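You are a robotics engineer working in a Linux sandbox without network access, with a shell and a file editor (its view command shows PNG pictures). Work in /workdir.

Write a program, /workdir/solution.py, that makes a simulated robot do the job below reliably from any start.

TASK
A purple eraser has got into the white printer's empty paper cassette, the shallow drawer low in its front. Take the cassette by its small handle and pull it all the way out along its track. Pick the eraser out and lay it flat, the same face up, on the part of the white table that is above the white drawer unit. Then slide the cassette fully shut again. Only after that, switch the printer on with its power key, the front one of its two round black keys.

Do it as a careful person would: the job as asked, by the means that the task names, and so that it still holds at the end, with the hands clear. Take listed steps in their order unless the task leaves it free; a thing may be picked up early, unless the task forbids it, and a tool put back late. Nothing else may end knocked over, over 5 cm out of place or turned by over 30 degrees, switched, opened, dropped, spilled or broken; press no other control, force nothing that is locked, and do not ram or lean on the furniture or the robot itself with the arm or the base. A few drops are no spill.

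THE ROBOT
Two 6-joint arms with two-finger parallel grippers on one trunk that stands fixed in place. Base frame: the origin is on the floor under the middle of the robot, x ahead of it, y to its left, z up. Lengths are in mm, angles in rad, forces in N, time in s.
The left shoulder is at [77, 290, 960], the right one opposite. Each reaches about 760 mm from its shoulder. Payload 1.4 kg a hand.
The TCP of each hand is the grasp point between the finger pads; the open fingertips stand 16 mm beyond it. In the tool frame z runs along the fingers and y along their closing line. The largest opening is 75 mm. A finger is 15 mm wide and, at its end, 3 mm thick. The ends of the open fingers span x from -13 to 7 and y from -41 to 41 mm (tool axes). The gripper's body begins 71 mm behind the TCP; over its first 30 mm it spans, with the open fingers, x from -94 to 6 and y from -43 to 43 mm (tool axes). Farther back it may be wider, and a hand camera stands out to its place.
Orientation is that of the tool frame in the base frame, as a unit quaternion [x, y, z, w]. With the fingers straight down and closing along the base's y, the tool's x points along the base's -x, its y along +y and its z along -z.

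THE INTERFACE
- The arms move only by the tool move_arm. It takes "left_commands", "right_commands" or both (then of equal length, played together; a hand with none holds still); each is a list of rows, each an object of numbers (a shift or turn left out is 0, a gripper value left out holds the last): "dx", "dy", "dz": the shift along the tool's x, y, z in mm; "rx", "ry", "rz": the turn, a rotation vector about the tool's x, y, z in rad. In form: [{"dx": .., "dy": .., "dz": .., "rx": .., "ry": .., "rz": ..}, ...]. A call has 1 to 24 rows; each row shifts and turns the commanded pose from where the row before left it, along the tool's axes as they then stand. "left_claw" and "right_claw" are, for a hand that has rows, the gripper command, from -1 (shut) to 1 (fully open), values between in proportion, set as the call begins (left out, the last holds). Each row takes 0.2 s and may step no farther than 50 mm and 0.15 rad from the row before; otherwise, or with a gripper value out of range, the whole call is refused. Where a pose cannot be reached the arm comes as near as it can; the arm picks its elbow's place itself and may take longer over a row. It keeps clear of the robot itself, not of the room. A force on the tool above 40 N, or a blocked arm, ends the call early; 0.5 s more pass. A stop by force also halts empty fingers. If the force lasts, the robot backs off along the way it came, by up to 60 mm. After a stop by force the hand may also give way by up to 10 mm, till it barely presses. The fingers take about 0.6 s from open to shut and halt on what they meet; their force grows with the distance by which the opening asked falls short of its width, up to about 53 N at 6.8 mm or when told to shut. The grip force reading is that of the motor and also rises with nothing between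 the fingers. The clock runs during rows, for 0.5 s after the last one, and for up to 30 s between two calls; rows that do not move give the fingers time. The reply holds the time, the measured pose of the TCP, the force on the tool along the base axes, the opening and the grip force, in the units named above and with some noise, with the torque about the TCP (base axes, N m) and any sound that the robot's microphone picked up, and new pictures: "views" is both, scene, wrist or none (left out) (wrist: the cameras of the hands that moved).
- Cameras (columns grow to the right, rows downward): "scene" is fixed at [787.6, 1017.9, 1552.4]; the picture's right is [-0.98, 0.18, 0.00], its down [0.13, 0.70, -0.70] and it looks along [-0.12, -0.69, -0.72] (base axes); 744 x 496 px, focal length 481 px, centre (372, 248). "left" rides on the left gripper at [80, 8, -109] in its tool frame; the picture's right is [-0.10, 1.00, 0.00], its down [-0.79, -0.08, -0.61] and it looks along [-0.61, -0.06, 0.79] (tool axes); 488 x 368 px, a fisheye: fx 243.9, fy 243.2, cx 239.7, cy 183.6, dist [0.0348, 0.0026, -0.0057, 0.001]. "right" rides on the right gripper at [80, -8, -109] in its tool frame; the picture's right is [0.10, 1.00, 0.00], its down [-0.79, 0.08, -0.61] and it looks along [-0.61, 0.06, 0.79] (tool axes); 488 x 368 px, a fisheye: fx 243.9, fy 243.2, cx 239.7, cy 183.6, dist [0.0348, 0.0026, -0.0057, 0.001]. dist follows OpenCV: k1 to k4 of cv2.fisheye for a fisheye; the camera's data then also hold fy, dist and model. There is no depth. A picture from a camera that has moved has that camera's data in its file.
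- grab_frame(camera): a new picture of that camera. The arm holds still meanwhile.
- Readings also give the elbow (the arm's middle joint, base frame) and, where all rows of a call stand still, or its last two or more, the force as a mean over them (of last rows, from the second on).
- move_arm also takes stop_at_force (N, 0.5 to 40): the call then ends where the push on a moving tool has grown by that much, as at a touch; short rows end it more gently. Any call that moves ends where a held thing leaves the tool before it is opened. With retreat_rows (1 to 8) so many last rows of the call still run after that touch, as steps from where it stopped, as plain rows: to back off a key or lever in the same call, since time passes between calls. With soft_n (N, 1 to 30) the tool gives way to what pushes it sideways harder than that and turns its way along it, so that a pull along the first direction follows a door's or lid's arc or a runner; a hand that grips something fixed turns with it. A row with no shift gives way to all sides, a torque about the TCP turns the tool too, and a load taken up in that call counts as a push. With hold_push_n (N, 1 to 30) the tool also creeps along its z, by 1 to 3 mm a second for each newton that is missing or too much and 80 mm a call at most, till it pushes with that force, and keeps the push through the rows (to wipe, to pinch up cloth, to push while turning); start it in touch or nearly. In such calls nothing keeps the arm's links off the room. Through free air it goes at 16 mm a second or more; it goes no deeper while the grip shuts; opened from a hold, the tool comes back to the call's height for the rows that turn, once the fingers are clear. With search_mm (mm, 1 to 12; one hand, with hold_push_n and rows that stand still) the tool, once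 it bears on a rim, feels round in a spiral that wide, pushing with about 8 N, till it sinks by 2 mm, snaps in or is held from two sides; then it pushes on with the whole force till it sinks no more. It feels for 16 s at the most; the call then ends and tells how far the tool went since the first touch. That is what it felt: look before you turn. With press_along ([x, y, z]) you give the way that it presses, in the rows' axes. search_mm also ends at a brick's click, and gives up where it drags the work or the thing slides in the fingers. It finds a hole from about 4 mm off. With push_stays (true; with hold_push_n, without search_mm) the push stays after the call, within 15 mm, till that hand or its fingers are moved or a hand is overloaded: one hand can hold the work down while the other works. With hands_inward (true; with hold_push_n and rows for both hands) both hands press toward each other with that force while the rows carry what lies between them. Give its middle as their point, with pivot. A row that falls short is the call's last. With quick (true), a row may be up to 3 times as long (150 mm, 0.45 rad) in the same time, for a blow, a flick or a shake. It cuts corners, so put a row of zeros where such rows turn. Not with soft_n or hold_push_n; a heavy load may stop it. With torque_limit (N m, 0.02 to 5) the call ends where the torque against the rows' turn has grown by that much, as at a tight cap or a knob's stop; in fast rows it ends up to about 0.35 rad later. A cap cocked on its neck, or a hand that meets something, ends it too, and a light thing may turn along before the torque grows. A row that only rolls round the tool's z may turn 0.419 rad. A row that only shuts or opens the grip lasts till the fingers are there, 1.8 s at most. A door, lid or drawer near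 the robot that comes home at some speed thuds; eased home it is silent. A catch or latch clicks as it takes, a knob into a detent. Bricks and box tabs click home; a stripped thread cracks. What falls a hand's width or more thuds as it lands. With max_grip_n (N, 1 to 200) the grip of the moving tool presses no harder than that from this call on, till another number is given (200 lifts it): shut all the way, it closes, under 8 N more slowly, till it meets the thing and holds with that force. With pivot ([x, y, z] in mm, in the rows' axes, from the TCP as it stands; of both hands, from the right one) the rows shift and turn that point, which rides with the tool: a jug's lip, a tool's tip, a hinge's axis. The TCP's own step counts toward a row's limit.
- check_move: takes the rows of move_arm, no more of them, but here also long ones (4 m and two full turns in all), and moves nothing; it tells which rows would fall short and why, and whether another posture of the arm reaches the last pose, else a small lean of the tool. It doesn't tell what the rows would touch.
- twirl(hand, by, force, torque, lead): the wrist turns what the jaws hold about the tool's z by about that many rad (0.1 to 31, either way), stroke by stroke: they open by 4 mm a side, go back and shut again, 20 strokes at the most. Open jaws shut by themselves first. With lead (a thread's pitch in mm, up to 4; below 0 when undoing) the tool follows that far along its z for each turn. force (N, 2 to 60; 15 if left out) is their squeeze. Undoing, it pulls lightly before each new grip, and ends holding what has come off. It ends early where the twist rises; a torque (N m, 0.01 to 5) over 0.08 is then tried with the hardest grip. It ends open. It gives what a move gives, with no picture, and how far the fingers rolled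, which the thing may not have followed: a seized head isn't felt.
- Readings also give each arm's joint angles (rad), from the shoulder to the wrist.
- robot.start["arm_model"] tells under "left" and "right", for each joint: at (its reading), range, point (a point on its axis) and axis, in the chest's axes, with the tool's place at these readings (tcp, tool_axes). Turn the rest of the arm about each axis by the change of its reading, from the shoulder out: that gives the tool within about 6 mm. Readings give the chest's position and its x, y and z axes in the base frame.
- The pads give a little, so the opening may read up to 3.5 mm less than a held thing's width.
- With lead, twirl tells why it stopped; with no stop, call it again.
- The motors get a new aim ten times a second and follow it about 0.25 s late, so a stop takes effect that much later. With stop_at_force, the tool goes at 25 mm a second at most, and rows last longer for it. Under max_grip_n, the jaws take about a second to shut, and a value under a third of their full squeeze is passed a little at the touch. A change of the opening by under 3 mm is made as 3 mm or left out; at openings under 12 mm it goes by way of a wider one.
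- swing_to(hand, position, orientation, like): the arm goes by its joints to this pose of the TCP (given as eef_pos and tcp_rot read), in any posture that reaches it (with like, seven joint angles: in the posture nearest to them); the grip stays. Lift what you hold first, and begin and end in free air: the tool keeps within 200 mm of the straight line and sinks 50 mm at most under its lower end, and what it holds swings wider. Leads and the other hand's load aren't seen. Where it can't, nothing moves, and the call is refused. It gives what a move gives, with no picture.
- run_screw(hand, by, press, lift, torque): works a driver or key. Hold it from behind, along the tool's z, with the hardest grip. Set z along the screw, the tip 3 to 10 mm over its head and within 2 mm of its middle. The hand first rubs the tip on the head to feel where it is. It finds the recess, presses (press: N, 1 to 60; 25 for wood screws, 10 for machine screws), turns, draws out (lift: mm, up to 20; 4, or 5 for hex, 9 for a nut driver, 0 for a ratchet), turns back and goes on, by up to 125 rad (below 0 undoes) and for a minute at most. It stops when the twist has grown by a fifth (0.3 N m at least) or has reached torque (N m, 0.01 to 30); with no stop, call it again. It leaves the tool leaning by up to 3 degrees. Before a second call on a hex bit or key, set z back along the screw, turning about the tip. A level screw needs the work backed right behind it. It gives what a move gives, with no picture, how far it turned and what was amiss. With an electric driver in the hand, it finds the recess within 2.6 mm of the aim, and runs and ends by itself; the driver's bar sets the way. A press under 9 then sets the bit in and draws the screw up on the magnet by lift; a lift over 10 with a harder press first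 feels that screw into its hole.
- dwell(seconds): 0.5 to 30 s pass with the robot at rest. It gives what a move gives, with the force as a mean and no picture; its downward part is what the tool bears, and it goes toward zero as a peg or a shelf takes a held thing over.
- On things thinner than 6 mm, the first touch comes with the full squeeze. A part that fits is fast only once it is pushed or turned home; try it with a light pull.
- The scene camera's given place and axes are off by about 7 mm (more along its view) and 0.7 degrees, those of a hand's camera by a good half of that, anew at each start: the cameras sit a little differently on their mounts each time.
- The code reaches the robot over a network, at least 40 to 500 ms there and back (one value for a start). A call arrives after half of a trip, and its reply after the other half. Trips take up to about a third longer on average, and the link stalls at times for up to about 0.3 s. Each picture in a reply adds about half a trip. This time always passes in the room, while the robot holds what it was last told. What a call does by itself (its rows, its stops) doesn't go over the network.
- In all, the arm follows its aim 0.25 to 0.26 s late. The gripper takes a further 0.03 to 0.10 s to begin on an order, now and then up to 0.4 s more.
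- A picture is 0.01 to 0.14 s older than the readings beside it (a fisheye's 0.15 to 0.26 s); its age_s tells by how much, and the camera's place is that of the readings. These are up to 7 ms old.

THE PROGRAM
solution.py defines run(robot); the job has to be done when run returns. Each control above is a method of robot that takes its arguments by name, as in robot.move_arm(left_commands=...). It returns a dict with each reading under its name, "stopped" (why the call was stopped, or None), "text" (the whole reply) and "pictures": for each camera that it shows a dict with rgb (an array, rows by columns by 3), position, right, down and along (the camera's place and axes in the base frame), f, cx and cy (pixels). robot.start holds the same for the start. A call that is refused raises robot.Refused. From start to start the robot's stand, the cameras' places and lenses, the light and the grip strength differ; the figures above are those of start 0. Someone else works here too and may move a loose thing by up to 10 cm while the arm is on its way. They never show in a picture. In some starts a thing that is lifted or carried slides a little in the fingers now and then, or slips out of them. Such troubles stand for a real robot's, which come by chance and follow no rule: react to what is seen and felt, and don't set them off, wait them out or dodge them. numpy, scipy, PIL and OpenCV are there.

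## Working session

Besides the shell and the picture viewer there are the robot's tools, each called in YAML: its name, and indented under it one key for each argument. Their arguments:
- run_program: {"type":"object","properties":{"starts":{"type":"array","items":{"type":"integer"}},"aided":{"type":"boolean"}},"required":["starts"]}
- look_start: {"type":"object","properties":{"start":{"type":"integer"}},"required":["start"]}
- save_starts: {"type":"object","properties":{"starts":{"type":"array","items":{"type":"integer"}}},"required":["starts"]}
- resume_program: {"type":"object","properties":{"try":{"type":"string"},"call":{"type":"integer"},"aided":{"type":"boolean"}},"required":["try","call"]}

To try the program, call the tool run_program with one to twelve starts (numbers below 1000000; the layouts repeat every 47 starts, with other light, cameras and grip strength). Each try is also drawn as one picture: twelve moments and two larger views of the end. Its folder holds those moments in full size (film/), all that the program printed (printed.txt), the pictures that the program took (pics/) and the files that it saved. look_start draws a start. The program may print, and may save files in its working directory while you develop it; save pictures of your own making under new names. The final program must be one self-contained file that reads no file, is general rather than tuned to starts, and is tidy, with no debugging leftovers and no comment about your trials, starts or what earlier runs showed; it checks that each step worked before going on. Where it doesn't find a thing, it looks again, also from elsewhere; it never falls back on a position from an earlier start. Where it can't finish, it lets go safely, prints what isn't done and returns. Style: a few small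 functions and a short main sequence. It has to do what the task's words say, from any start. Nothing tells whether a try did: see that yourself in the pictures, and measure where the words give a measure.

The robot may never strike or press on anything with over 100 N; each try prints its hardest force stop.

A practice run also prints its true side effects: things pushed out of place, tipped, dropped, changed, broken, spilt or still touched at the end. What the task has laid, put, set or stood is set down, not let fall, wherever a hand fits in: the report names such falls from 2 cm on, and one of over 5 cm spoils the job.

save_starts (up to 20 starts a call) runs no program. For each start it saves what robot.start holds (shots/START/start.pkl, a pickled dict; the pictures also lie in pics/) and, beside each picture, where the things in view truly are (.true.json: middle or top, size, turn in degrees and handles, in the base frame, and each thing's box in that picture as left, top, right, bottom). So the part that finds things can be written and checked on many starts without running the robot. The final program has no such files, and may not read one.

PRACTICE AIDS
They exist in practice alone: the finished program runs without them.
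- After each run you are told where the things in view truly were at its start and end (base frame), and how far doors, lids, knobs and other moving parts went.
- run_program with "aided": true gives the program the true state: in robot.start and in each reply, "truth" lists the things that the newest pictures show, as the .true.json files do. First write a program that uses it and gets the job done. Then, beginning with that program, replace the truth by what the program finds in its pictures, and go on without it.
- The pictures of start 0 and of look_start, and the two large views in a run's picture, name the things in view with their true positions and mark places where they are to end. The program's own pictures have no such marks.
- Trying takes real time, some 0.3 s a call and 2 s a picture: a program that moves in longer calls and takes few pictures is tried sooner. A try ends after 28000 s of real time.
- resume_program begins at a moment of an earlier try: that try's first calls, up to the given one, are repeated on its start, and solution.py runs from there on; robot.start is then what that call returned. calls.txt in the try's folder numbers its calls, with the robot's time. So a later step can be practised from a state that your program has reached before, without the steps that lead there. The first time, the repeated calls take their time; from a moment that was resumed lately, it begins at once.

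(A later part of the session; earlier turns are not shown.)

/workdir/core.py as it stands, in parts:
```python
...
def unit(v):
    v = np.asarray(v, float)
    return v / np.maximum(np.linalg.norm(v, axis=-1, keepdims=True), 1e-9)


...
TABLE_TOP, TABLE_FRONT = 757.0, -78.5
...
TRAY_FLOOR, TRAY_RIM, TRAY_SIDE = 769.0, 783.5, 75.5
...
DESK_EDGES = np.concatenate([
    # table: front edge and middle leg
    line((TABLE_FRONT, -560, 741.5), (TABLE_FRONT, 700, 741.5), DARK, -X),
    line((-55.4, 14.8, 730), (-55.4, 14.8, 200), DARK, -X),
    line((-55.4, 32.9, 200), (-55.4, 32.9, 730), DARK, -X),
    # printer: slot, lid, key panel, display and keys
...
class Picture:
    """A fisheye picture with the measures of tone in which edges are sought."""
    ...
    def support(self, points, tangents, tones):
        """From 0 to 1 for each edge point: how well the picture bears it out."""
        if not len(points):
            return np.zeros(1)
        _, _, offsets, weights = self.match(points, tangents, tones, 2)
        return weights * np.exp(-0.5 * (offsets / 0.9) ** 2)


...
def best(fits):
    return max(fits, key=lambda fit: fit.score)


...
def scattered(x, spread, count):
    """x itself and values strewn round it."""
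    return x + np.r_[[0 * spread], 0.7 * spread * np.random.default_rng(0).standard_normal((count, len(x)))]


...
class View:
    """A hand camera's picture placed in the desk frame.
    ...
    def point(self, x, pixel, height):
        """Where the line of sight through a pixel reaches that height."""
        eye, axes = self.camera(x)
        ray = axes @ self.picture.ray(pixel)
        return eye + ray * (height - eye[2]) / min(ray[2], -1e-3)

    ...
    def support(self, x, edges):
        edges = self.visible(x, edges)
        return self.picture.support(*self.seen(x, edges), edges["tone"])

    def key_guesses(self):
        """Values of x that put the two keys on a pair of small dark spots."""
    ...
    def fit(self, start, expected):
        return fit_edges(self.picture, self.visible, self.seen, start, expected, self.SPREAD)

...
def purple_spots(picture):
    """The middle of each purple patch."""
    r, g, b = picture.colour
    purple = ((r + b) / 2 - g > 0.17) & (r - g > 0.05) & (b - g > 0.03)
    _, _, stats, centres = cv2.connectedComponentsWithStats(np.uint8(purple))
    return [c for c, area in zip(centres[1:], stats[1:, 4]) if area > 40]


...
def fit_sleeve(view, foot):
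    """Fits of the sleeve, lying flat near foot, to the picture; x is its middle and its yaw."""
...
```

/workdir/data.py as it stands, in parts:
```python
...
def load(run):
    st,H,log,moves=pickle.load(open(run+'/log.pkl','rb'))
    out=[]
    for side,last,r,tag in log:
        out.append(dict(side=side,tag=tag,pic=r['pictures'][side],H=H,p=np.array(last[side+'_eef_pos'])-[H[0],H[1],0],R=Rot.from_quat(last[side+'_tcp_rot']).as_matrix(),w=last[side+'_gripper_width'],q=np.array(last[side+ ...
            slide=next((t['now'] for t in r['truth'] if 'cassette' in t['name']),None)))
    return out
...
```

```bash
cd /workdir; grep -an "PLAN" runs/031_start306/dev.txt; n=$(grep -an "PLAN" runs/031_start306/dev.txt | head -1 | cut -d: -f1); sed -n "$n,$((n+62))p" runs/031_start306/dev.txt | cut -c1-170; echo; tail -12 runs/031_start304/dev.txt | cut -c1-150;  echo; tail -9 runs/031_start308/dev.txt | cut -c1-150
```

```text
115:   PLAN [-10.  43.] 271 right [ 39.  81. -10. -15.   4.   4.   0.] to [-47. -15.] 8s
145:   PLAN [-10.  43.] 271 left [ 54. -59.  30. -15.  -4.   4.   0.] to [-53.  13.] 5s
173:   PLAN [-38.  48.] 322 left [ 48. -38.   0. -15.   0.   0.   0.] to [ 10. 546.] 0s
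   PLAN [-10.  43.] 271 right [ 39.  81. -10. -15.   4.   4.   0.] to [-47. -15.] 8s
175.8 l park<try_moving cmd [-39.4 375.8   9.8] got [-152.5  350.8   44. ] at [-275.5  441.8  950.3] F [ 5. -1.  2.] w 75.0 0.0 el 1.96  
179.3 r pick<try_moving cmd [ 306.1    3.3 -140.1] got [294.  215.3 -39. ] at [  9.8  49.4 917.7] F [-16.  -4.  -3.] w 43.0 0.0 el 0.723  
180.8 r pick<try_moving cmd [ -6.7   2.4 -70.6] got [-10.6   0.1 -71.3] at [ -0.8  49.5 846.4] F [6. 1. 0.] w 43.0 0.1 el 0.724  
   LOOK 13 False 32.0 0.6 x [-615.1  130.2   -4.8] [-0.8  1.6 -0.8] 123.9 moved [-0.6 -2.2  0.4] [-0.3  0.1 -0.3]
   ERASER Eraser(foot=array([ -9.7,  46.4, 769. ]), yaw=np.float64(270.7413588079124), lettered=np.True_)
184.2 r line_up<pick cmd [0.8 4.6 0.9] got [ 2.5  4.6 -0.4] at [  1.4  54.5 845.6] F [11.  1.  1.] w 43.0 0.0 el 0.709  
185.1 r line_up<pick cmd [-1.7 -0.   0.9] got [-4.5  0.3 -3. ] at [ -3.1  54.8 842.6] F [-13.  -3.  -1.] w 43.0 0.2 el 0.714  
186.0 r line_up<pick cmd [ 2.2 -0.5  0.8] got [3.1 0.4 0.1] at [  0.   55.2 842.7] F [6. 1. 0.] w 43.0 0.1 el 0.71  
187.2 r line_up<pick cmd [-0.9 -0.9  0.8] got [-2.2 -1.6 -2.2] at [ -2.2  53.6 840.5] F [-12.  -3.  -1.] w 43.0 0.1 el 0.716  
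188.3 r line_up<pick cmd [0.9 0.6 0.8] got [2.  1.6 2.8] at [ -0.2  55.2 843.3] F [13.  3. -0.] w 43.0 0.1 el 0.71  
189.3 r line_up<pick cmd [-0.6 -0.8  0.8] got [-0.8 -0.9 -1.7] at [ -1.   54.3 841.6] F [13.  3. -0.] w 43.0 0.1 el 0.714  
190.7 r sink_to<pick cmd [ -3.4  -1.  -17.5] got [-0.8 -0.3 -5. ] at [ -1.8  54.  836.6] F [-8. -2.  0.] w 43.0 0.1 el 0.719  
191.8 r sink_to<pick cmd [ -3.   -0.8 -14.5] got [ -2.9  -1.3 -11. ] at [ -4.7  52.7 825.6] F [5. 0. 4.] w 43.0 0.1 el 0.71  
193.0 r sink_to<pick cmd [-1.8 -0.5 -7.9] got [-0.4  0.8 -1.2] at [ -5.1  53.5 824.4] F [-14.  -3.   3.] w 43.0 0.2 el 0.705  
194.0 r sink_to<pick cmd [-1.6 -0.5 -7.1] got [ 0.  -0.6 -0.2] at [ -5.1  52.9 824.2] F [-8. -1.  4.] w 43.0 0.0 el 0.705  
195.3 r sink_to<pick cmd [ -4.3  -1.2 -19. ] got [-0.5  1.1 -0.9] at [ -5.6  54.  823.3] F [-14.  -4.   8.] w 42.8 0.1 el 0.702  
196.7 r sink_to<pick cmd [ -4.2  -1.2 -18.5] got [ 0.6 -0.4 -1.2] at [ -5.   53.6 822.1] F [-12.  -4.  13.] w 42.7 0.1 el 0.67  
199.4 r pick<try_moving cmd [ -9.3  -2.6 -36.9] got [ 0.1 -0.1 -2.2] at [ -4.9  53.5 819.9] F [-1. -4. 21.] w 42.4 0.0 el 0.7  
201.9 r pick<try_moving cmd [ -9.4  -1.1 -34.7] got [-0.2  0.3 -2.1] at [ -5.1  53.8 817.8] F [-9. -7. 27.] w 42.2 0.1 el 0.675  
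204.5 r pick<try_moving cmd [ -9.4  -0.3 -32.5] got [-2.8  0.  -9.5] at [ -7.9  53.8 808.3] F [-10.  -9.  32.] w 42.1 0.0 el 0.689  
   TROUBLE the right arm was stopped: stopped in row 6 (right hand): the force on the tool passed its limit at 41 N (the readings are from after the stop); the commanded 
206.8 r pick<try_moving cmd [ -6.9   0.4 -22.9] got [-2.   2.1 15.1] at [ -9.9  55.9 823.4] F [-13.  -4.   1.] w 43.0 0.1 el 0.709 stopped in row 6 (right hand): the forc
207.8 r pick<try_moving cmd [ 0.  -3.5  0.9] got [ -0.5  -2.7 -10.1] at [-10.4  53.2 813.3] F [-8. -2.  0.] w 43.0 0.1 el 0.705  
209.9 r rise_to<let_go cmd [15.6  4.3 66.7] got [11.9  1.8 54. ] at [  1.5  55.  867.3] F [-4. -1. -2.] w 43.0 0.0 el 0.698  
211.0 r rise_to<let_go cmd [ 1.8  0.5 12.7] got [ 2.8 -1.1 11.1] at [  4.3  53.9 878.4] F [16.  5.  1.] w 43.0 0.2 el 0.698  
214.4 r park<try_moving cmd [ -93.6 -327.9    7.9] got [-286.2 -220.7   79.6] at [-281.9 -166.8  958. ] F [4. 1. 0.] w 75.0 0.1 el 1.995  
217.1 l look_from<sightings cmd [ 237.4 -274.  -107.4] got [ 155.4 -347.4  -42.7] at [-120.1   94.4  907.6] F [ 2. -2.  2.] w 75.0 0.1 el 1.312  
   LOOK 14 True 169.0 0.78 x [-612.2  140.1   -4.9] [ 3.2 -0.2 -2. ] 125.6 moved [-0.3 -0.4 -0.2] [ 0.1  0.1 -0.2]
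   ERASER Eraser(foot=array([ -9.8,  43.5, 769. ]), yaw=np.float64(270.61738718492796), lettered=np.True_)
   PLAN [-10.  43.] 271 left [ 54. -59.  30. -15.  -4.   4.   0.] to [-53.  13.] 5s
224.9 l pick<try_moving cmd [123.  -48.6 -25.5] got [116.4 -66.4  -0.9] at [ -5.4  26.2 906.5] F [-12.   8.  -1.] w 55.0 0.0 el 0.956  
226.5 l pick<try_moving cmd [ -0.3   6.1 -60.4] got [  1.6   4.3 -58.9] at [ -3.8  30.5 847.6] F [-8.  4.  1.] w 55.0 0.2 el 0.932  
   LOOK 15 True 103.0 0.77 x [-611.3  134.1   -9.6] [ 3.2 -0.8 -1. ] 124.5 moved [ 0.9 -6.  -4.7] [-0.  -0.5  1. ]
   ERASER Eraser(foot=array([ -9.6,  42.2, 769. ]), yaw=np.float64(269.93467678541526), lettered=np.True_)
228.9 l line_up<pick cmd [-4.7  7.8  0.6] got [ -6.1   8.6 -15.2] at [ -9.   33.1 827.7] F [ 4. -3. -2.] w 55.0 0.1 el 0.969  
230.1 l sink_to<pick cmd [-1.6  1.  -9.7] got [-1.   0.4 -2.1] at [-10.   33.5 825.6] F [-7.  4.  1.] w 55.0 0.2 el 0.97  
231.3 l sink_to<pick cmd [-1.4  0.9 -8.4] got [ 0.3  1.1 -0.4] at [ -9.7  34.6 825.2] F [ 0. -0.  1.] w 55.0 0.0 el 0.97  
232.4 l sink_to<pick cmd [-1.4  0.8 -8.2] got [0.8 0.2 0.1] at [ -8.9  34.8 825.3] F [ 2. -1.  2.] w 55.0 0.0 el 0.965  
233.6 l sink_to<pick cmd [-1.4  0.8 -8.2] got [ 0.9 -1.3 -0.8] at [ -8.   33.5 824.5] F [-3.  2.  3.] w 55.0 0.0 el 0.962  
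234.6 l line_up<pick cmd [-2.5  0.6  0.3] got [-0.7 -1.   0.2] at [ -8.7  32.5 824.7] F [1. 0. 3.] w 55.0 0.0 el 0.962  
235.5 l line_up<pick cmd [-1.7  1.6  0.3] got [0.8 0.9 0.6] at [ -7.9  33.4 825.3] F [ 9. -5.  2.] w 55.0 0.0 el 0.962  
236.6 l line_up<pick cmd [-2.4  0.6  0.3] got [-1.8 -0.6 -0.7] at [ -9.7  32.8 824.6] F [ 4. -3.  2.] w 55.0 0.0 el 0.965  
237.5 l line_up<pick cmd [-0.7  1.3  0.3] got [-1.3  1.4 -0.6] at [-11.   34.2 824. ] F [-1.  0.  1.] w 55.0 0.0 el 0.967  
238.8 l sink_to<pick cmd [ -3.3   2.  -19.4] got [-0.5 -0.4 -1.3] at [-11.5  33.8 822.7] F [-4.  2.  5.] w 55.0 0.1 el 0.97  
240.2 l sink_to<pick cmd [ -3.2   2.  -18.7] got [-0.6 -2.8 -1.5] at [-12.1  31.  821.2] F [-7.  4.  7.] w 55.0 0.1 el 0.972  
242.9 l pick<try_moving cmd [ -5.3   7.4 -36.9] got [ 1.3 -8.3 -2.3] at [-10.8  22.7 818.9] F [-11.   5.  10.] w 54.8 0.0 el 0.969  
245.7 l pick<try_moving cmd [ -6.   14.2 -35. ] got [-0.8  0.3 -2.4] at [-11.6  23.  816.5] F [-6.  1. 13.] w 54.7 0.0 el 0.969  
248.2 l pick<try_moving cmd [ -5.4  12.8 -32.5] got [ -7.4  25.9 -40.3] at [-19.   48.9 776.2] F [-7.  3. 11.] w 55.1 0.6 el 1.002  
249.8 l pick<try_moving cmd [  0.9 -13.4   8.3] got [ 0.9 -6.   0.8] at [-18.1  42.9 777. ] F [-8.  6. 12.] w 55.0 0.1 el 0.941  
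   TROUBLE the fingers don't get down beside the eraser
250.8 l pick<try_moving cmd [-0.   3.5  0.9] got [0.9 0.4 0.6] at [-17.2  43.3 777.6] F [ 1. -3. 11.] w 54.8 0.1 el 0.939  
253.8 l rise_to<let_go cmd [ 22.9 -14.1 102.4] got [-9.5 11.4  9.8] at [-26.7  54.7 787.4] F [ 4. -3.  0.] w 55.0 0.1 el 0.848  
256.6 l rise_to<let_go cmd [ 19.9 -12.3  92.6] got [13.  -4.4 69.6] at [-13.7  50.3 857. ] F [ 1. -2. -2.] w 55.0 0.1 el 0.829  
258.0 l rise_to<let_go cmd [ 2.8 -1.7 23.1] got [ 3.1 -1.6 24.5] at [-10.6  48.7 881.5] F [ 7. -5. -2.] w 55.0 0.1 el 0.829  
259.4 l look_from<sightings cmd [-107.4   48.9   13.3] got [-103.7   40.2   29. ] at [-114.3   88.9  910.5] F [ 7. -4. -0.] w 75.0 0.1 el 1.286  
   LOOK 16 True 170.0 0.78 x [-611.9  139.7   -5.8] [ 3.1 -0.1 -1.9] 125.6 moved [-0.6  5.6  3.8] [-0.1  0.6 -0.9]
   ERASER Eraser(foot=array([-37.7,  47.8, 769. ]), yaw=np.float64(322.26282502228696), lettered=np.True_)
   PLAN [-38.  48.] 322 left [ 48. -38.   0. -15.   0.   0.   0.] to [ 10. 546.] 0s
262.5 l pick<try_moving cmd [ 93.5 -66.7 -22.3] got [ 94.9 -58.1   3.8] at [-20.6  36.3 917.8] F [-11.   9.  -0.] w 38.0 0.0 el 1.051  
264.1 l pick<try_moving cmd [  0.6  -1.9 -71. ] got [  1.5  -3.5 -70.2] at [-19.1  32.8 847.6] F [-4.  3.  1.] w 38.0 0.1 el 0.993  
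   LOOK 17 True 145.0 0.79 x [-610.2  139.2   -8.9] [ 3.8 -0.4 -1.3] 124.7 moved [ 1.7 -0.6 -3.1] [ 0.7 -0.3  0.6]
   ERASER Eraser(foot=array([-37.1,  48.4, 769. ]), yaw=np.float64(321.23611364089356), lettered=np.True_)

90.0 r line_up<_push cmd [2.3 0.1 0.3] got [ 0.2 -0.5  0.1] at [ -7.8 -59.8 815.1] F [-7. -1. 11.] w 0.0 39.2 el 1.78  
90.8 r line_up<_push cmd [2.1 0.6 0.3] got [ 0.1 -0.1 -0.2] at [ -7.7 -59.9 814.9] F [-14.  -2.  12.] w 0.0 39.1 el 1.78  
91.8 r sink_to<_push cmd [ -3.7  -0.9 -12.5] got [-0.1 -0.2 -0.5] at [ -7.8 -60.1 814.4] F [-17.  -3.  14.] w 0.0 38.6 el 1.775  
92.8 r sink_to<_push cmd [ -3.6  -0.9 -12.2] got [-0.1  0.3 -0.8] at [ -7.9 -59.8 813.6] F [-18.  -2.  17.] w 0.0 38.7 el 1.773  
93.8 r sink_to<_push cmd [ -3.5  -0.8 -11.7] got [ 0.2  0.2 -0.8] at [ -7.7 -59.6 812.8] F [-19.  -3.  23.] w 0.0 38.6 el 1.761  
95.0 r sink_to<_push cmd [ -4.7  -1.2 -16.1] got [-0.4  0.3 -1.6] at [ -8.1 -59.3 811.2] F [-24.  -3.  28.] w 0.0 38.8 el 1.745  
   TROUBLE the right arm was stopped: stopped in row 2 (right hand): the force on the tool passed its limit at 40 N (the readings are from after the s
96.0 r sink_to<_push cmd [ -4.5  -1.1 -15.1] got [-4.1 -2.5  1.8] at [-12.2 -61.8 813. ] F [-1.  0.  3.] w 0.0 0.1 el 1.737 stopped in row 2 (right ha
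96.9 l park<withdraw cmd [-6.2  4.4  3.3] got [-4.2  3.8  4.2] at [-236.   433.8  961.8] F [-3.  0. -2.] w 75.0 0.1 el 1.962  
98.9 r rise_to<let_go cmd [18.9  4.8 67.1] got [15.7  5.8 54.5] at [  3.5 -56.  867.5] F [ 6.  3. -2.] w 0.0 0.1 el 1.754  
100.0 r rise_to<let_go cmd [ 2.1  0.5 12.5] got [ 1.3  0.8 11.6] at [  4.8 -55.2 879.1] F [ 1.  1. -2.] w 0.0 0.1 el 1.754  
102.0 r park<withdraw cmd [-252.2 -111.    17.4] got [-240.1 -114.3   84.4] at [-235.3 -169.5  963.5] F [6. 1. 2.] w 74.5 0.0 el 1.969  

93.6 r sink_to<_push cmd [ -4.6  -2.6 -24.3] got [-0.2  0.5 -1.5] at [ 22.8  55.4 825. ] F [-14.  -6.  20.] w 0.0 43.9 el 0.572  
96.2 r _push<_me cmd [ -7.4 -17.4 -39.1] got [-0.3 -1.6 -1.8] at [ 22.5  53.8 823.2] F [-11.  -2.  28.] w 0.0 43.9 el 0.688  
98.9 r _push<_me cmd [ -6.9 -27.4 -37.6] got [ -2.   -4.3 -10.3] at [ 20.5  49.5 812.9] F [-18.  -3.  34.] w 0.0 44.1 el 0.777  
   TROUBLE the right arm was stopped: stopped in row 7 (right hand): the force on the tool passed its limit at 44 N (the readings are from after the s
100.9 r _push<_me cmd [ -5.1 -34.6 -28.2] got [ 1.1  2.3 15. ] at [ 21.6  51.8 827.9] F [-12.  -5.   1.] w 0.0 0.1 el 0.85 stopped in row 7 (right han
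101.8 l park<withdraw cmd [-10.3   3.3   4. ] got [-9.1  2.   2. ] at [-288.2  380.4  966. ] F [ 2. -1.  0.] w 75.1 0.0 el 1.948  
103.8 r rise_to<let_go cmd [ 9.4  4.8 52.1] got [ 4.4  2.1 20.2] at [ 26.   53.9 848.1] F [-6. -3. -3.] w 0.0 0.0 el 0.808  
105.3 r rise_to<let_go cmd [ 4.8  2.5 31.9] got [ 5.5  1.8 35.4] at [ 31.5  55.7 883.5] F [-5. -3. -2.] w 0.0 0.1 el 0.815  
108.0 r park<withdraw cmd [-314.6 -279.9  -24.6] got [-314.9 -275.5   77.9] at [-283.4 -219.8  961.4] F [5. 2. 2.] w 74.5 0.1 el 1.979  
```

```bash
cd /workdir; for s in 300 301; do n=$(grep -an "PLAN" runs/031_start$s/dev.txt | head -1 | cut -d: -f1); sed -n "$((n-2)),$((n+22))p" runs/031_start$s/dev.txt | grep -a "LOOK\|ERASER\|PLAN\|TROUBLE\|pick" | cut -c1-150; echo; done
python3 - <<'E'
import pickle,numpy as np
from PIL import Image
ims=[]
for s in (300,301):
    L=pickle.load(open(f'/workdir/runs/031_start{s}/looks.pkl','rb'))
    k=[d for d in L if d['who'].startswith('pick')][0]
    ims.append(np.array(Image.fromarray(k['pic']['rgb']).resize((732,552),Image.LANCZOS)))
Image.fromarray(np.hstack(ims)).save('/workdir/pics/f031.png')
E
```

```text
   LOOK 12 True 162.0 0.76 x [-663.8  142.   -10.1] [2.  2.8 1.2] 124.8 moved [-0.1 -0.1  0.7] [ 0.  -0.  -0.1]
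   ERASER Eraser(foot=array([-22.4, -44.3, 769. ]), yaw=np.float64(270.37788758310086), lettered=np.True_)
   PLAN [-22. -44.] 270 right [ 45.  65. -25. -15.   0.   0.   0.] to [-51. -14.] 6s
150.8 r pick<try_moving cmd [ 294.2  -42.1 -149.1] got [323.  132.4 -48.5] at [ -7.3 -36.4 910.1] F [-14.  -1.  -2.] w 51.8 0.1 el 0.955  
152.4 r pick<try_moving cmd [ -1.3   1.1 -63. ] got [ -5.5   1.8 -62.3] at [-12.8 -34.6 847.8] F [-11.  -1.  -0.] w 51.8 0.0 el 0.923  
   LOOK 13 False 31.0 0.57 x [-667.6  125.3   -0.3] [-0.3  1.9  0.6] 123.3 moved [-2.2 -3.9  6.4] [ 0.5  0.5 -0.3]
   ERASER None
   TROUBLE the eraser has been moved
   LOOK 14 True 161.0 0.75 x [-663.7  142.2  -10.2] [2.1 2.9 1.1] 124.9 moved [ 0.   0.2 -0.1] [ 0.1  0.1 -0. ]
   ERASER Eraser(foot=array([-22.5, -44.3, 769. ]), yaw=np.float64(270.662761306196), lettered=np.True_)
   PLAN [-22. -44.] 271 right [ 45.  66. -25. -15.   0.   0.   0.] to [-51. -14.] 6s
174.3 r pick<try_moving cmd [ 296.   -39.8 -147.5] got [326.2 127.4 -42.3] at [ -4.5 -42.5 914.1] F [-11.   0.  -1.] w 51.8 0.0 el 0.948  
175.7 r pick<try_moving cmd [ -3.9   7.2 -67.1] got [ -7.7   7.5 -68.5] at [-12.2 -35.  845.6] F [-5. -0.  1.] w 51.8 0.0 el 0.895  
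   LOOK 15 False 30.0 0.57 x [-665.6  129.3   -3.3] [-0.1  1.2  0.6] 125.4 moved [-0.2  0.1  3.4] [ 0.7 -0.1 -0.3]
   ERASER None
   TROUBLE the eraser has been moved

   LOOK 12 True 155.0 0.73 x [-614.2  132.9   -1.6] [ 3.5 -3.8 -2.8] 123.1 moved [ 0.3  0.2 -0.1] [-0.1  0.  -0. ]
   ERASER Eraser(foot=array([-21.1,  44.8, 769. ]), yaw=np.float64(270.9471550676714), lettered=np.True_)
   PLAN [-21.  45.] 271 left [ 54. -59.  30. -15.   0.   0.   0.] to [ 10. 548.] 1s
150.7 l pick<try_moving cmd [120.3 -53.  -25. ] got [116.5 -68.8   0.6] at [ -9.   24.5 906.4] F [-14.   8.   0.] w 55.0 0.2 el 0.946  
152.1 l pick<try_moving cmd [ -3.4   5.2 -60.3] got [ -2.2   4.1 -55.3] at [-11.2  28.6 851.1] F [-6.  4.  2.] w 55.0 0.0 el 0.958  
   LOOK 13 True 101.0 0.75 x [-616.1  128.6   -3.4] [ 3.5 -4.3 -1.1] 123.4 moved [-1.9 -4.3 -1.7] [ 0.  -0.5  1.7]
   ERASER Eraser(foot=array([-22.2,  65.1, 769. ]), yaw=np.float64(90.53608592241575), lettered=np.True_)
   TROUBLE the eraser has been moved
   LOOK 14 True 153.0 0.73 x [-614.2  132.1   -2.5] [ 3.4 -3.7 -2.8] 123.2 moved [1.9 3.5 0.9] [-0.   0.6 -1.7]
   ERASER Eraser(foot=array([-21.3,  44.9, 769. ]), yaw=np.float64(270.7366052487951), lettered=np.True_)
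   PLAN [-21.  45.] 271 left [ 54. -64.  25. -15.   0.   0.   0.] to [ 10. 548.] 1s
161.4 l pick<try_moving cmd [109.9 -49.7 -28.6] got [101.9 -63.1   3. ] at [-12.2  29.5 915.3] F [ 3. -2.  1.] w 50.9 0.0 el 0.946  
163.0 l pick<try_moving cmd [  0.8   0.8 -69. ] got [ -0.7   0.1 -68.4] at [-12.9  29.6 846.9] F [-10.   7.   2.] w 50.9 0.0 el 0.899  
   LOOK 15 True 96.0 0.76 x [-615.2  128.1   -4. ] [ 3.3 -4.5 -1.1] 123.0 moved [-1.  -4.  -1.5] [-0.2 -0.8  1.7]
   ERASER Eraser(foot=array([-21.8,  43.4, 769. ]), yaw=np.float64(270.26584956475995), lettered=np.True_)
165.0 l line_up<pick cmd [-0.4  4.1  0.7] got [1.8 3.5 1.2] at [-11.7  29.6 846.8] F [-9.  4.  1.] w 50.9 0.1 el 0.846  
165.8 l line_up<pick cmd [-2.   0.5  0.8] got [-0.8  0.3  1.4] at [-12.5  29.9 848.2] F [-4.  0.  1.] w 50.9 0.0 el 0.841  
167.0 l sink_to<pick cmd [ -3.3   1.9 -22. ] got [ -4.    2.6 -19.7] at [-16.5  32.5 828.5] F [ 3. -3.  1.] w 50.9 0.1 el 0.833  
167.9 l sink_to<pick cmd [ -1.8   1.  -10.2] got [ -2.2   0.8 -13.8] at [-18.7  33.3 814.7] F [-6.  2.  0.] w 50.9 0.1 el 0.833  
168.7 l sink_to<pick cmd [-0.6  0.3 -3. ] got [-0.3 -0.1 -0.6] at [-19.   33.2 814.1] F [-3.  2.  1.] w 50.9 0.0 el 0.836  
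169.5 l sink_to<pick cmd [-0.5  0.3 -2.6] got [-0.5  0.3 -1.8] at [-19.5  33.5 812.3] F [ 1. -1.  1.] w 50.9 0.1 el 0.843  
170.5 l sink_to<pick cmd [ -2.5   1.4 -12.5] got [ -2.8   1.6 -12.2] at [-22.3  35.1 800.1] F [ 2. -1.  0.] w 50.9 0.0 el 0.834  
```

View /workdir/pics/f031.png

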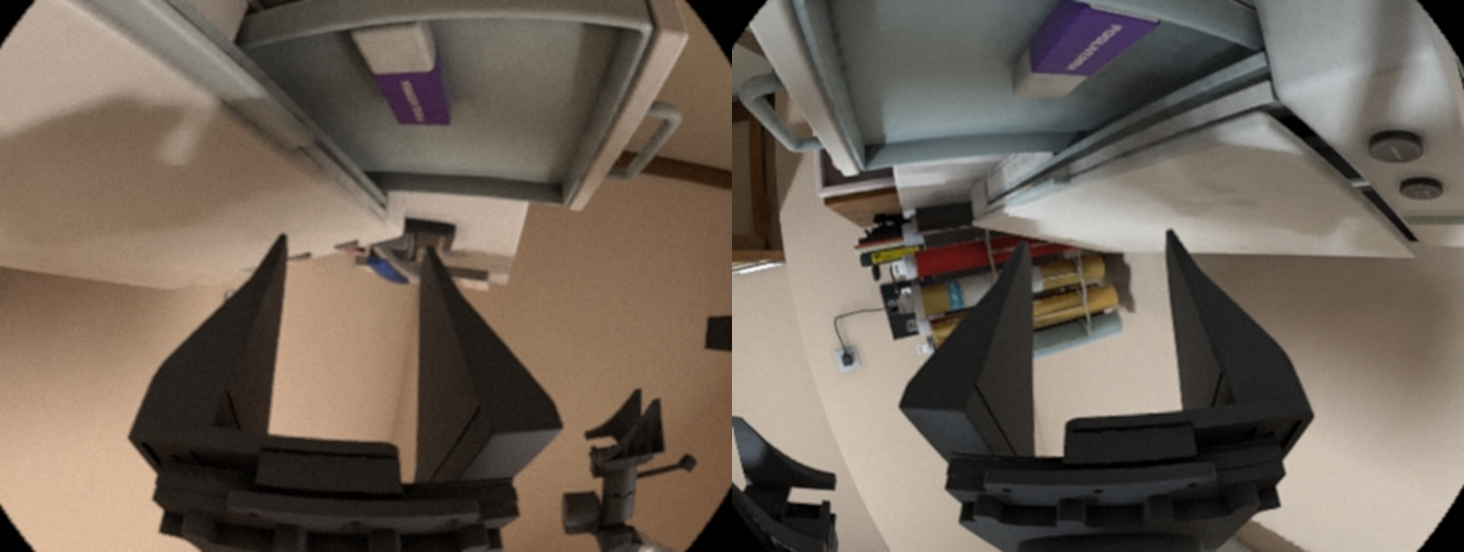

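```bash
cd /workdir; cat > t_none.py <<'E'
import pickle,sys,numpy as np
from core import *
np.set_printoptions(precision=1,suppress=True,linewidth=160)
import glob
for run in sorted(glob.glob('runs/031_start*'))+['runs/030_start12871']:
    L=pickle.load(open(run+'/looks.pkl','rb'))
    for i,d in enumerate(L):
        if not (d['who'].startswith('pick') or 'sightings' in d['who']): continue
        v=View(Picture(d['pic']),d['read'],d['mount'],d['w'],d['x'] if d['ok'] else d['x0'])
        out=[]
        for spot in purple_spots(v.picture):
            x,y,_=v.point(v.x,spot,TRAY_FLOOR+8)
            floor=TRAY_FLOOR if 25-v.x[6]<x<45 and abs(y)<80 else TABLE_TOP
            foot=v.point(v.x,spot,floor+8)-8*Z
            if TABLE_FRONT-30<foot[0]<200 and abs(foot[1])<800:
                f=max(fit_sleeve(v,foot),key=lambda f:f.share); out.append((round(f.share,2),f.x))
        if not out or max(o[0] for o in out)<0.72: print(run[5:],i,d['who'],d['ok'],out)
E
OMP_NUM_THREADS=1 python3 t_none.py
```

```text
031_start300 13 pick<try_moving False [(np.float64(0.51), array([-24.4, -36. ,  89.3]))]
031_start300 15 pick<try_moving False [(np.float64(0.51), array([-24.4, -35.9,  89.4]))]
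031_start302 21 look_from<sightings True [(np.float64(0.7), array([-51.6,   5.6, 154.8]))]
031_start307 12 look_from<sightings True [(np.float64(0.54), array([25.6, 53.8, 51.1]))]
031_start307 13 look_from<sightings True [(np.float64(0.66), array([ 18.7,  56.6, 124.1]))]
031_start307 15 look_from<sightings True [(np.float64(0.68), array([ 17.7,  50.4, 149. ]))]
031_start307 18 pick<try_moving True [(np.float64(0.66), array([30.7, 54.6, 41.1]))]
031_start311 15 pick<try_moving True [(np.float64(0.68), array([ 11.1, -55.1, 162.7])), (np.float64(0.57), array([ 11. , -55. , -12.8]))]
031_start311 18 look_from<sightings True [(np.float64(0.68), array([-25.1,  24.4, 160.6]))]
```

```bash
cd /workdir; python3 - <<'E'
import pickle,glob,numpy as np
np.set_printoptions(precision=1,suppress=True,linewidth=160)
for run in sorted(glob.glob('runs/02[0-9]_start*')+glob.glob('runs/03*_start*')+glob.glob('runs/01[7-9]_start*')):
    try: L=pickle.load(open(run+'/looks.pkl','rb'))
    except Exception: continue
    for i,d in enumerate(L):
        if not d['ok'] and d['score']>5: print(run[5:],i,d['side'][0],d['who'],round(d['score']),round(d['share'],2),(d['x']-d['x0'])[:3],np.degrees(d['x']-d['x0'])[3:6],round(d['x'][6]))
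E
```

```text
017_start148 21 r look_from<switch_on 30 0.62 [-0.7  4.4 -3.6] [ 0.1 -0.3  0.2] 0
017_start148 22 r look_from<switch_on 30 0.61 [ 0.9  0.7 -4.7] [-0.  -0.5  0. ] 0
017_start148 24 r look_from<switch_on 29 0.6 [-0.  -1.2 -0.2] [ 0.2 -0.2 -0.1] 0
017_start148 25 r look_from<switch_on 30 0.61 [ 1.5 -3.7 -0.6] [-0.  -0.4 -0.1] 0
018_start153 22 r look_from<switch_on 30 0.61 [ 1.3 -1.  -1.1] [ 0.2 -0.3 -0.1] 0
018_start153 23 r look_from<switch_on 31 0.62 [ 1.6 -2.2 -1.4] [ 0.1 -0.2 -0.1] 0
019_start163 17 r look_from<switch_on 30 0.61 [ 0.6  3.8 -2.5] [ 0.  -0.4 -0.2] 1
019_start163 18 r look_from<switch_on 30 0.61 [ 2.4  1.3 -3.8] [-0.2 -0.5 -0.3] 1
019_start163 20 r look_from<switch_on 28 0.58 [ 0.9 -0.4 -0.7] [-0.2 -0.2 -0.2] 1
019_start163 21 r look_from<switch_on 29 0.59 [ 1.8 -2.8 -0.9] [ 0.1 -0.2 -0.2] 1
019_start166 15 l look_from<pick 8 0.58 [-9.8  0.  -6.4] [-0.7 -0.5 -0.9] 125
019_start166 16 l look_from<pick 14 0.82 [-1.  -0.  -0.4] [-0.1 -0.1 -0.4] 125
019_start166 17 l look_from<pick 19 0.75 [-1.8  0.8 -1.3] [ 0.2 -0.6 -0.1] 125
019_start166 18 l look_from<pick 14 0.81 [-2.1  0.   1.6] [ 0.2 -0.3 -0.3] 125
019_start166 20 l look_from<pick 11 0.79 [-1.2  0.   0.2] [-0.1 -0.3 -0.7] 125
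019_start166 21 l look_from<pick 16 0.92 [-0.9 -0.   0.3] [-0.1 -0.3 -0.7] 125
019_start166 22 l look_from<pick 18 0.75 [-0.7  0.9 -2.1] [ 0.  -0.9 -0.6] 125
019_start166 23 l look_from<pick 15 0.75 [-1.9 -1.5 -1. ] [ 0.2 -1.1 -1. ] 125
019_start166 25 l look_from<pick 12 0.81 [-0.8  0.   0.2] [-0.1 -0.2 -0.7] 125
019_start166 26 l look_from<pick 17 0.89 [-0.7 -0.   0.3] [-0.1 -0.3 -0.7] 125
019_start166 27 l look_from<pick 19 0.72 [-0.9  0.4 -1. ] [ 0.1 -0.6 -0.6] 125
019_start166 28 l look_from<pick 16 0.75 [-1.6 -0.4 -0.1] [ 0.2 -0.9 -0.7] 125
019_start166 30 l look_from<pick 10 0.76 [-0.5  0.   0.3] [-0.1 -0.2 -0.7] 125
019_start166 31 l look_from<pick 17 0.92 [-0.6 -0.   0.3] [-0.1 -0.3 -0.7] 125
019_start166 32 l look_from<pick 18 0.73 [-1.8  1.  -1.3] [ 0.3 -1.1 -0.5] 125
019_start166 33 l look_from<pick 14 0.76 [-0.9 -0.3  0.6] [ 0.1 -0.5 -0.7] 125
019_start166 35 l look_from<pick 11 0.81 [-1.4  0.  -0.1] [-0.2 -0.3 -0.8] 125
019_start166 36 l look_from<pick 17 0.91 [-1.2  0.  -0.2] [-0.2 -0.3 -0.8] 125
020_start167 11 l pick<move_eraser 25 0.59 [-0.5 -1.1 -0.8] [ 0.2 -0.3 -0.2] 124
020_start167 13 l pick<move_eraser 25 0.59 [-0.9 -1.2 -1.4] [ 0.3 -0.2 -0.1] 124
021_start159 43 r look_from<swing_out 33 0.57 [-0.4 -0.8 -0.6] [ 0.1 -0.4 -0. ] 126
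021_start176 28 r look_from<switch_on 30 0.61 [ 0.8 -1.  -1.5] [ 0.1 -0.  -0.2] 0
025_start268872 27 l pick<try_moving 30 0.6 [-2.9 -0.3  1. ] [0.3 1.  0.3] 125
025_start268872 29 l pick<try_moving 31 0.59 [-2.8  3.9  2.4] [0.2 1.  0.4] 123
025_start3003 27 r pick<try_moving 32 0.54 [ 1.6 -6.8  3.1] [-0.4  0.5  0.3] 123
030_start12871 6 r pick<try_moving 30 0.58 [  0.4 -13.1   4.9] [0.5 0.4 1.1] 125
031_start300 13 r pick<try_moving 31 0.57 [-2.2 -3.9  6.4] [ 0.5  0.5 -0.3] 123
031_start300 15 r pick<try_moving 30 0.57 [-0.2  0.1  3.4] [ 0.7 -0.1 -0.3] 125
031_start302 1 l find_unit 40 0.43 [ 6.7 15.5 -6.6] [-3.5 -5.6 -0.5] -4
031_start302 2 l find_unit 40 0.42 [ 8.1 -7.3  6.8] [-0.5 -3.6  1.4] -1
031_start302 3 l find_unit 31 0.38 [ 8.7 -7.9  5.3] [-0.9 -2.9  1.4] -1
031_start302 4 l find_unit 32 0.38 [ 9.1 -4.3  4.7] [-1.  -3.4  0.8] -2
031_start302 5 l find_unit 62 0.49 [ 3.8 17.7  2.7] [-1.6 -6.2  0.4] 0
031_start306 13 r pick<try_moving 32 0.6 [-0.6 -2.2  0.4] [-0.3  0.1 -0.3] 124
031_start309 19 r look_from<switch_on 29 0.6 [-0.5  2.7 -1.7] [ 0.3 -0.6  0.3] 0
031_start309 20 r look_from<switch_on 27 0.57 [ 1.7  0.8 -3.3] [ 0.  -0.7 -0.2] 0
031_start309 22 r look_from<switch_on 29 0.6 [ 0.6 -1.  -0.6] [ 0.3 -0.3  0.2] 0
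031_start309 23 r look_from<switch_on 28 0.59 [ 1.8 -2.6 -1.1] [ 0.2 -0.4 -0. ] 0
```

```bash
cd /workdir; grep -a LOOK runs/031_start302/dev.txt | head -9 | cut -c1-150; python3 - <<'E'
import pickle,glob,numpy as np
np.set_printoptions(precision=1,suppress=True,linewidth=160)
A=[]
for run in sorted(glob.glob('/workdir/runs/0[123]*_start*')):
    try: L=pickle.load(open(run+'/looks.pkl','rb'))
    except Exception: continue
    F=[d for d in L if 'find_unit' in d.get('who','')]
    S=[d for d in L if 'find_printer' in d.get('who','')]
    if F and S: A.append((run[14:],len(S),round(S[-1]['score']),len(F),round(F[-1]['score']),np.degrees(F[-1]['x'][3:6]),(F[-1]['x']-F[0]['x0'])[:3],np.degrees(S[-1]['x'][3:6])))
print(len(A), 'min survey score',min(a[2] for a in A),'min unit score',min(a[4] for a in A))
for a in A:
    if a[1]>1 or a[3]>1 or np.linalg.norm(a[5])>5.5: print(*a)
R=np.array([a[5] for a in A]); print(R.std(0), np.array([a[6] for a in A]).std(0))
from PIL import Image
L=pickle.load(open('/workdir/runs/031_start302/looks.pkl','rb'))
Image.fromarray(np.hstack([L[1]['pic']['rgb'],L[5]['pic']['rgb'],L[6]['pic']['rgb']])).save('/workdir/pics/f031.png')
E
```

```text
   LOOK 0 True 176.0 0.76 x [-666.5   81.7   -1.8] [-2.4  1.1  2.5] -0.4 moved [-666.5   81.7   -1.8] [-2.4  1.1  2.5]
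   LOOK 1 False 40.0 0.43 x [-659.8   97.2   -6.6] [-3.5 -5.6 -0.5] -4.1 moved [ 6.7 15.5 -6.6] [-3.5 -5.6 -0.5]
   LOOK 2 False 40.0 0.42 x [-658.4   74.4    6.8] [-0.5 -3.6  1.4] -0.9 moved [ 8.1 -7.3  6.8] [-0.5 -3.6  1.4]
   LOOK 3 False 31.0 0.38 x [-657.8   73.8    5.3] [-0.9 -2.9  1.4] -1.3 moved [ 8.7 -7.9  5.3] [-0.9 -2.9  1.4]
   LOOK 4 False 32.0 0.38 x [-657.4   77.4    4.7] [-1.  -3.4  0.8] -2.0 moved [ 9.1 -4.3  4.7] [-1.  -3.4  0.8]
   LOOK 5 False 62.0 0.49 x [-662.6   99.4    2.7] [-1.6 -6.2  0.4] 0.1 moved [ 3.8 17.7  2.7] [-1.6 -6.2  0.4]
   LOOK 6 True 149.0 0.76 x [-664.1   88.7    7.4] [-1.4 -5.9  1.4] 1.7 moved [2.3 7.  7.4] [-1.4 -5.9  1.4]
   LOOK 7 True 146.0 0.77 x [-668.8   90.    13.2] [-2.  -5.2  1.1] 0.1 moved [-4.7  1.3  5.7] [-0.6  0.7 -0.3]
   LOOK 8 True 152.0 0.77 x [-668.7   85.6   12.7] [-2.9 -5.1  0.9] -0.2 moved [ 0.1 -4.5 -0.4] [-0.9  0.1 -0.2]
76 min survey score 146 min unit score 83
012_start114 1 209 6 139 [-1.2 -5.6  1.6] [3.2 7.2 7.2] [-2.6  1.1  2.4]
014_start123 1 170 1 125 [-1.8  1.2  5.2] [-4.5  8.1  2.1] [-0.5  1.  -0.7]
031_start302 1 176 6 149 [-1.4 -5.9  1.4] [2.3 7.  7.4] [-2.4  1.1  2.5]
031_start311 1 159 1 109 [-1.8  1.1  5.4] [-2.9  8.   0.3] [-0.2  1.  -0.5]
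[1.5 2.3 2.1] [3.5 4.3 3.8]
```

View /workdir/pics/f031.png

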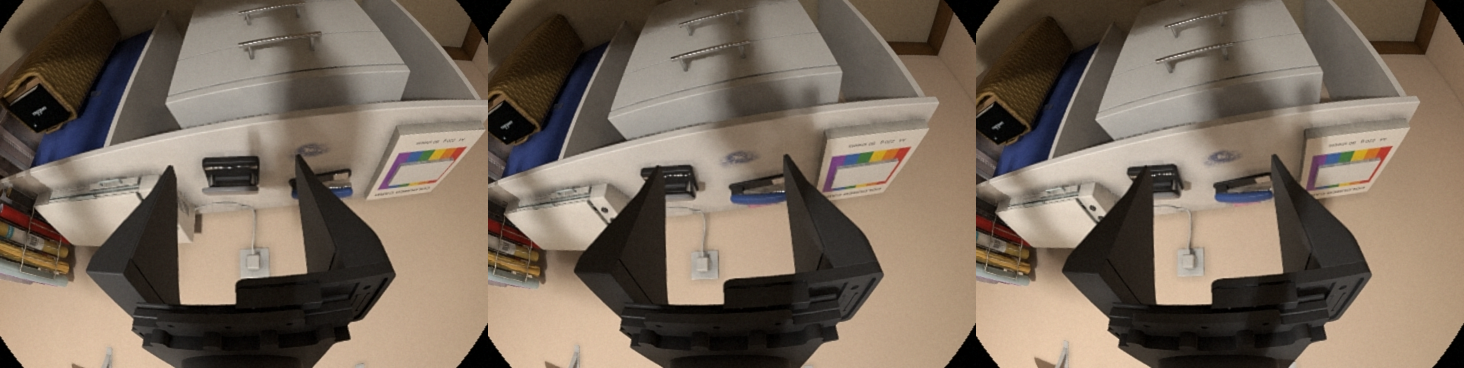

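```bash
cd /workdir; cat > t_wide.py <<'E'
import pickle,glob,sys,time,numpy as np
from core import *
from multiprocessing import Pool
np.set_printoptions(precision=1,suppress=True,linewidth=160)
def variants(v):
    x0=v.x; t=time.process_time(); out={}
    f=best(v.fit(x,x0) for x in scattered(x0,v.SPREAD,30))
    if f.share<0.66: f=best([f]+[v.fit(x,np.r_[x[:2],x0[2:]]) for x in v.key_guesses()])
    out['now']=f; t1=time.process_time()
    g=f
    if g.share<0.66: g=best([g]+[v.fit(x,x0) for x in scattered(x0,v.SPREAD*[1,1,1,2,2,2,1],120)])
    out['wide']=g; t2=time.process_time()
    g=f
    if g.share<0.66:
        C=scattered(x0,v.SPREAD*[1,1,1,2,2,2,0],1500)
        sc=[(v.support(x,DESK_EDGES)-0.25).sum() for x in C]
        g=best([g]+[v.fit(x,x0) for x in C[np.argsort(sc)[-60:]]])
    out['pre']=g; t3=time.process_time()
    g=f
    for _ in range(3):
        if g.share<0.66: g=best([g]+[v.fit(x,x0) for x in scattered(g.x,v.SPREAD,30)])
    out['iter']=g; t4=time.process_time()
    return out,(t1-t,t2-t1,t3-t2,t4-t3)
def one(a):
    run,seed=a
    L=pickle.load(open(run+'/looks.pkl','rb')); F=[d for d in L if 'find_unit' in d['who']]
    d=F[0]; true=F[-1]['x']; x0=d['x0'].copy()
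    if seed:
        rng=np.random.default_rng(seed+int(run.split('start')[1])); x0[3:6]=true[3:6]+np.radians(6.5)*unit(rng.standard_normal(3)); x0[:3]=true[:3]+6*rng.standard_normal(3)
    v=View(Picture(d['pic']),d['read'],d['mount'],d['w'],x0)
    o,t=variants(v)
    return [f.share>0.6 and np.linalg.norm(f.x[3:6]-true[3:6])<0.03 for f in o.values()],t
if __name__=='__main__':
    runs=sorted(glob.glob('runs/031_start*'))
    print(one(('runs/031_start302',0)))
    with Pool(2) as p: R=p.map(one,[(r,s) for r in runs for s in (1000,2000,3000)],1)
    print(np.mean([r[0] for r in R],0).tolist(),np.max([r[1] for r in R],0))
E
time OMP_NUM_THREADS=1 OPENBLAS_NUM_THREADS=1 python3 t_wide.py
```

```text
([np.False_, np.False_, np.False_, np.False_], (1.28820043, 1.17226239, 1.773596269, 0.28465320000000016))
[0.8611111111111112, 0.9444444444444444, 0.9444444444444444, 0.9444444444444444] [1.1 1.1 1.7 0.3]
real	0m18.428s
user	0m26.433s
sys	0m0.394s
```

```bash
cd /workdir; cat > t_w2.py <<'E'
from t_wide import *
L=pickle.load(open('runs/031_start302/looks.pkl','rb')); true=L[6]['x']
for i in range(1,7):
    d=L[i]; v=View(Picture(d['pic']),d['read'],d['mount'],d['w'],d['x0'])
    f=best(v.fit(x,d['x0']) for x in scattered(true,0.5*v.SPREAD,30))
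    o,t=variants(v)
    print(i,round(f.score),round(f.share,2),f.x[:3],np.degrees(f.x[3:6]),[(k,round(g.score),round(float(g.share),2)) for k,g in o.items()])
E
OMP_NUM_THREADS=1 python3 t_w2.py
```

```text
1 147 0.84 [-666.8   84.2    9.5] [-3.  -5.2  1.5] [('now', 40, 0.43), ('wide', 147, 0.84), ('pre', 147, 0.84), ('iter', 147, 0.84)]
2 145 0.78 [-667.9   85.6   11.8] [-2.7 -5.4  1.5] [('now', 40, 0.42), ('wide', 144, 0.78), ('pre', 144, 0.81), ('iter', 144, 0.81)]
3 141 0.79 [-666.    83.1    8.3] [-3.4 -5.1  1.4] [('now', 31, 0.38), ('wide', 141, 0.79), ('pre', 141, 0.79), ('iter', 141, 0.79)]
4 138 0.72 [-665.4   82.5    8.3] [-3.1 -5.3  1.3] [('now', 32, 0.38), ('wide', 138, 0.72), ('pre', 138, 0.72), ('iter', 137, 0.72)]
5 153 0.78 [-664.3   88.2    7.3] [-1.6 -5.9  1.5] [('now', 62, 0.49), ('wide', 153, 0.78), ('pre', 153, 0.78), ('iter', 153, 0.78)]
6 150 0.76 [-664.4   89.1    7.7] [-1.4 -5.9  1.4] [('now', 149, 0.76), ('wide', 149, 0.76), ('pre', 149, 0.76), ('iter', 149, 0.76)]
```

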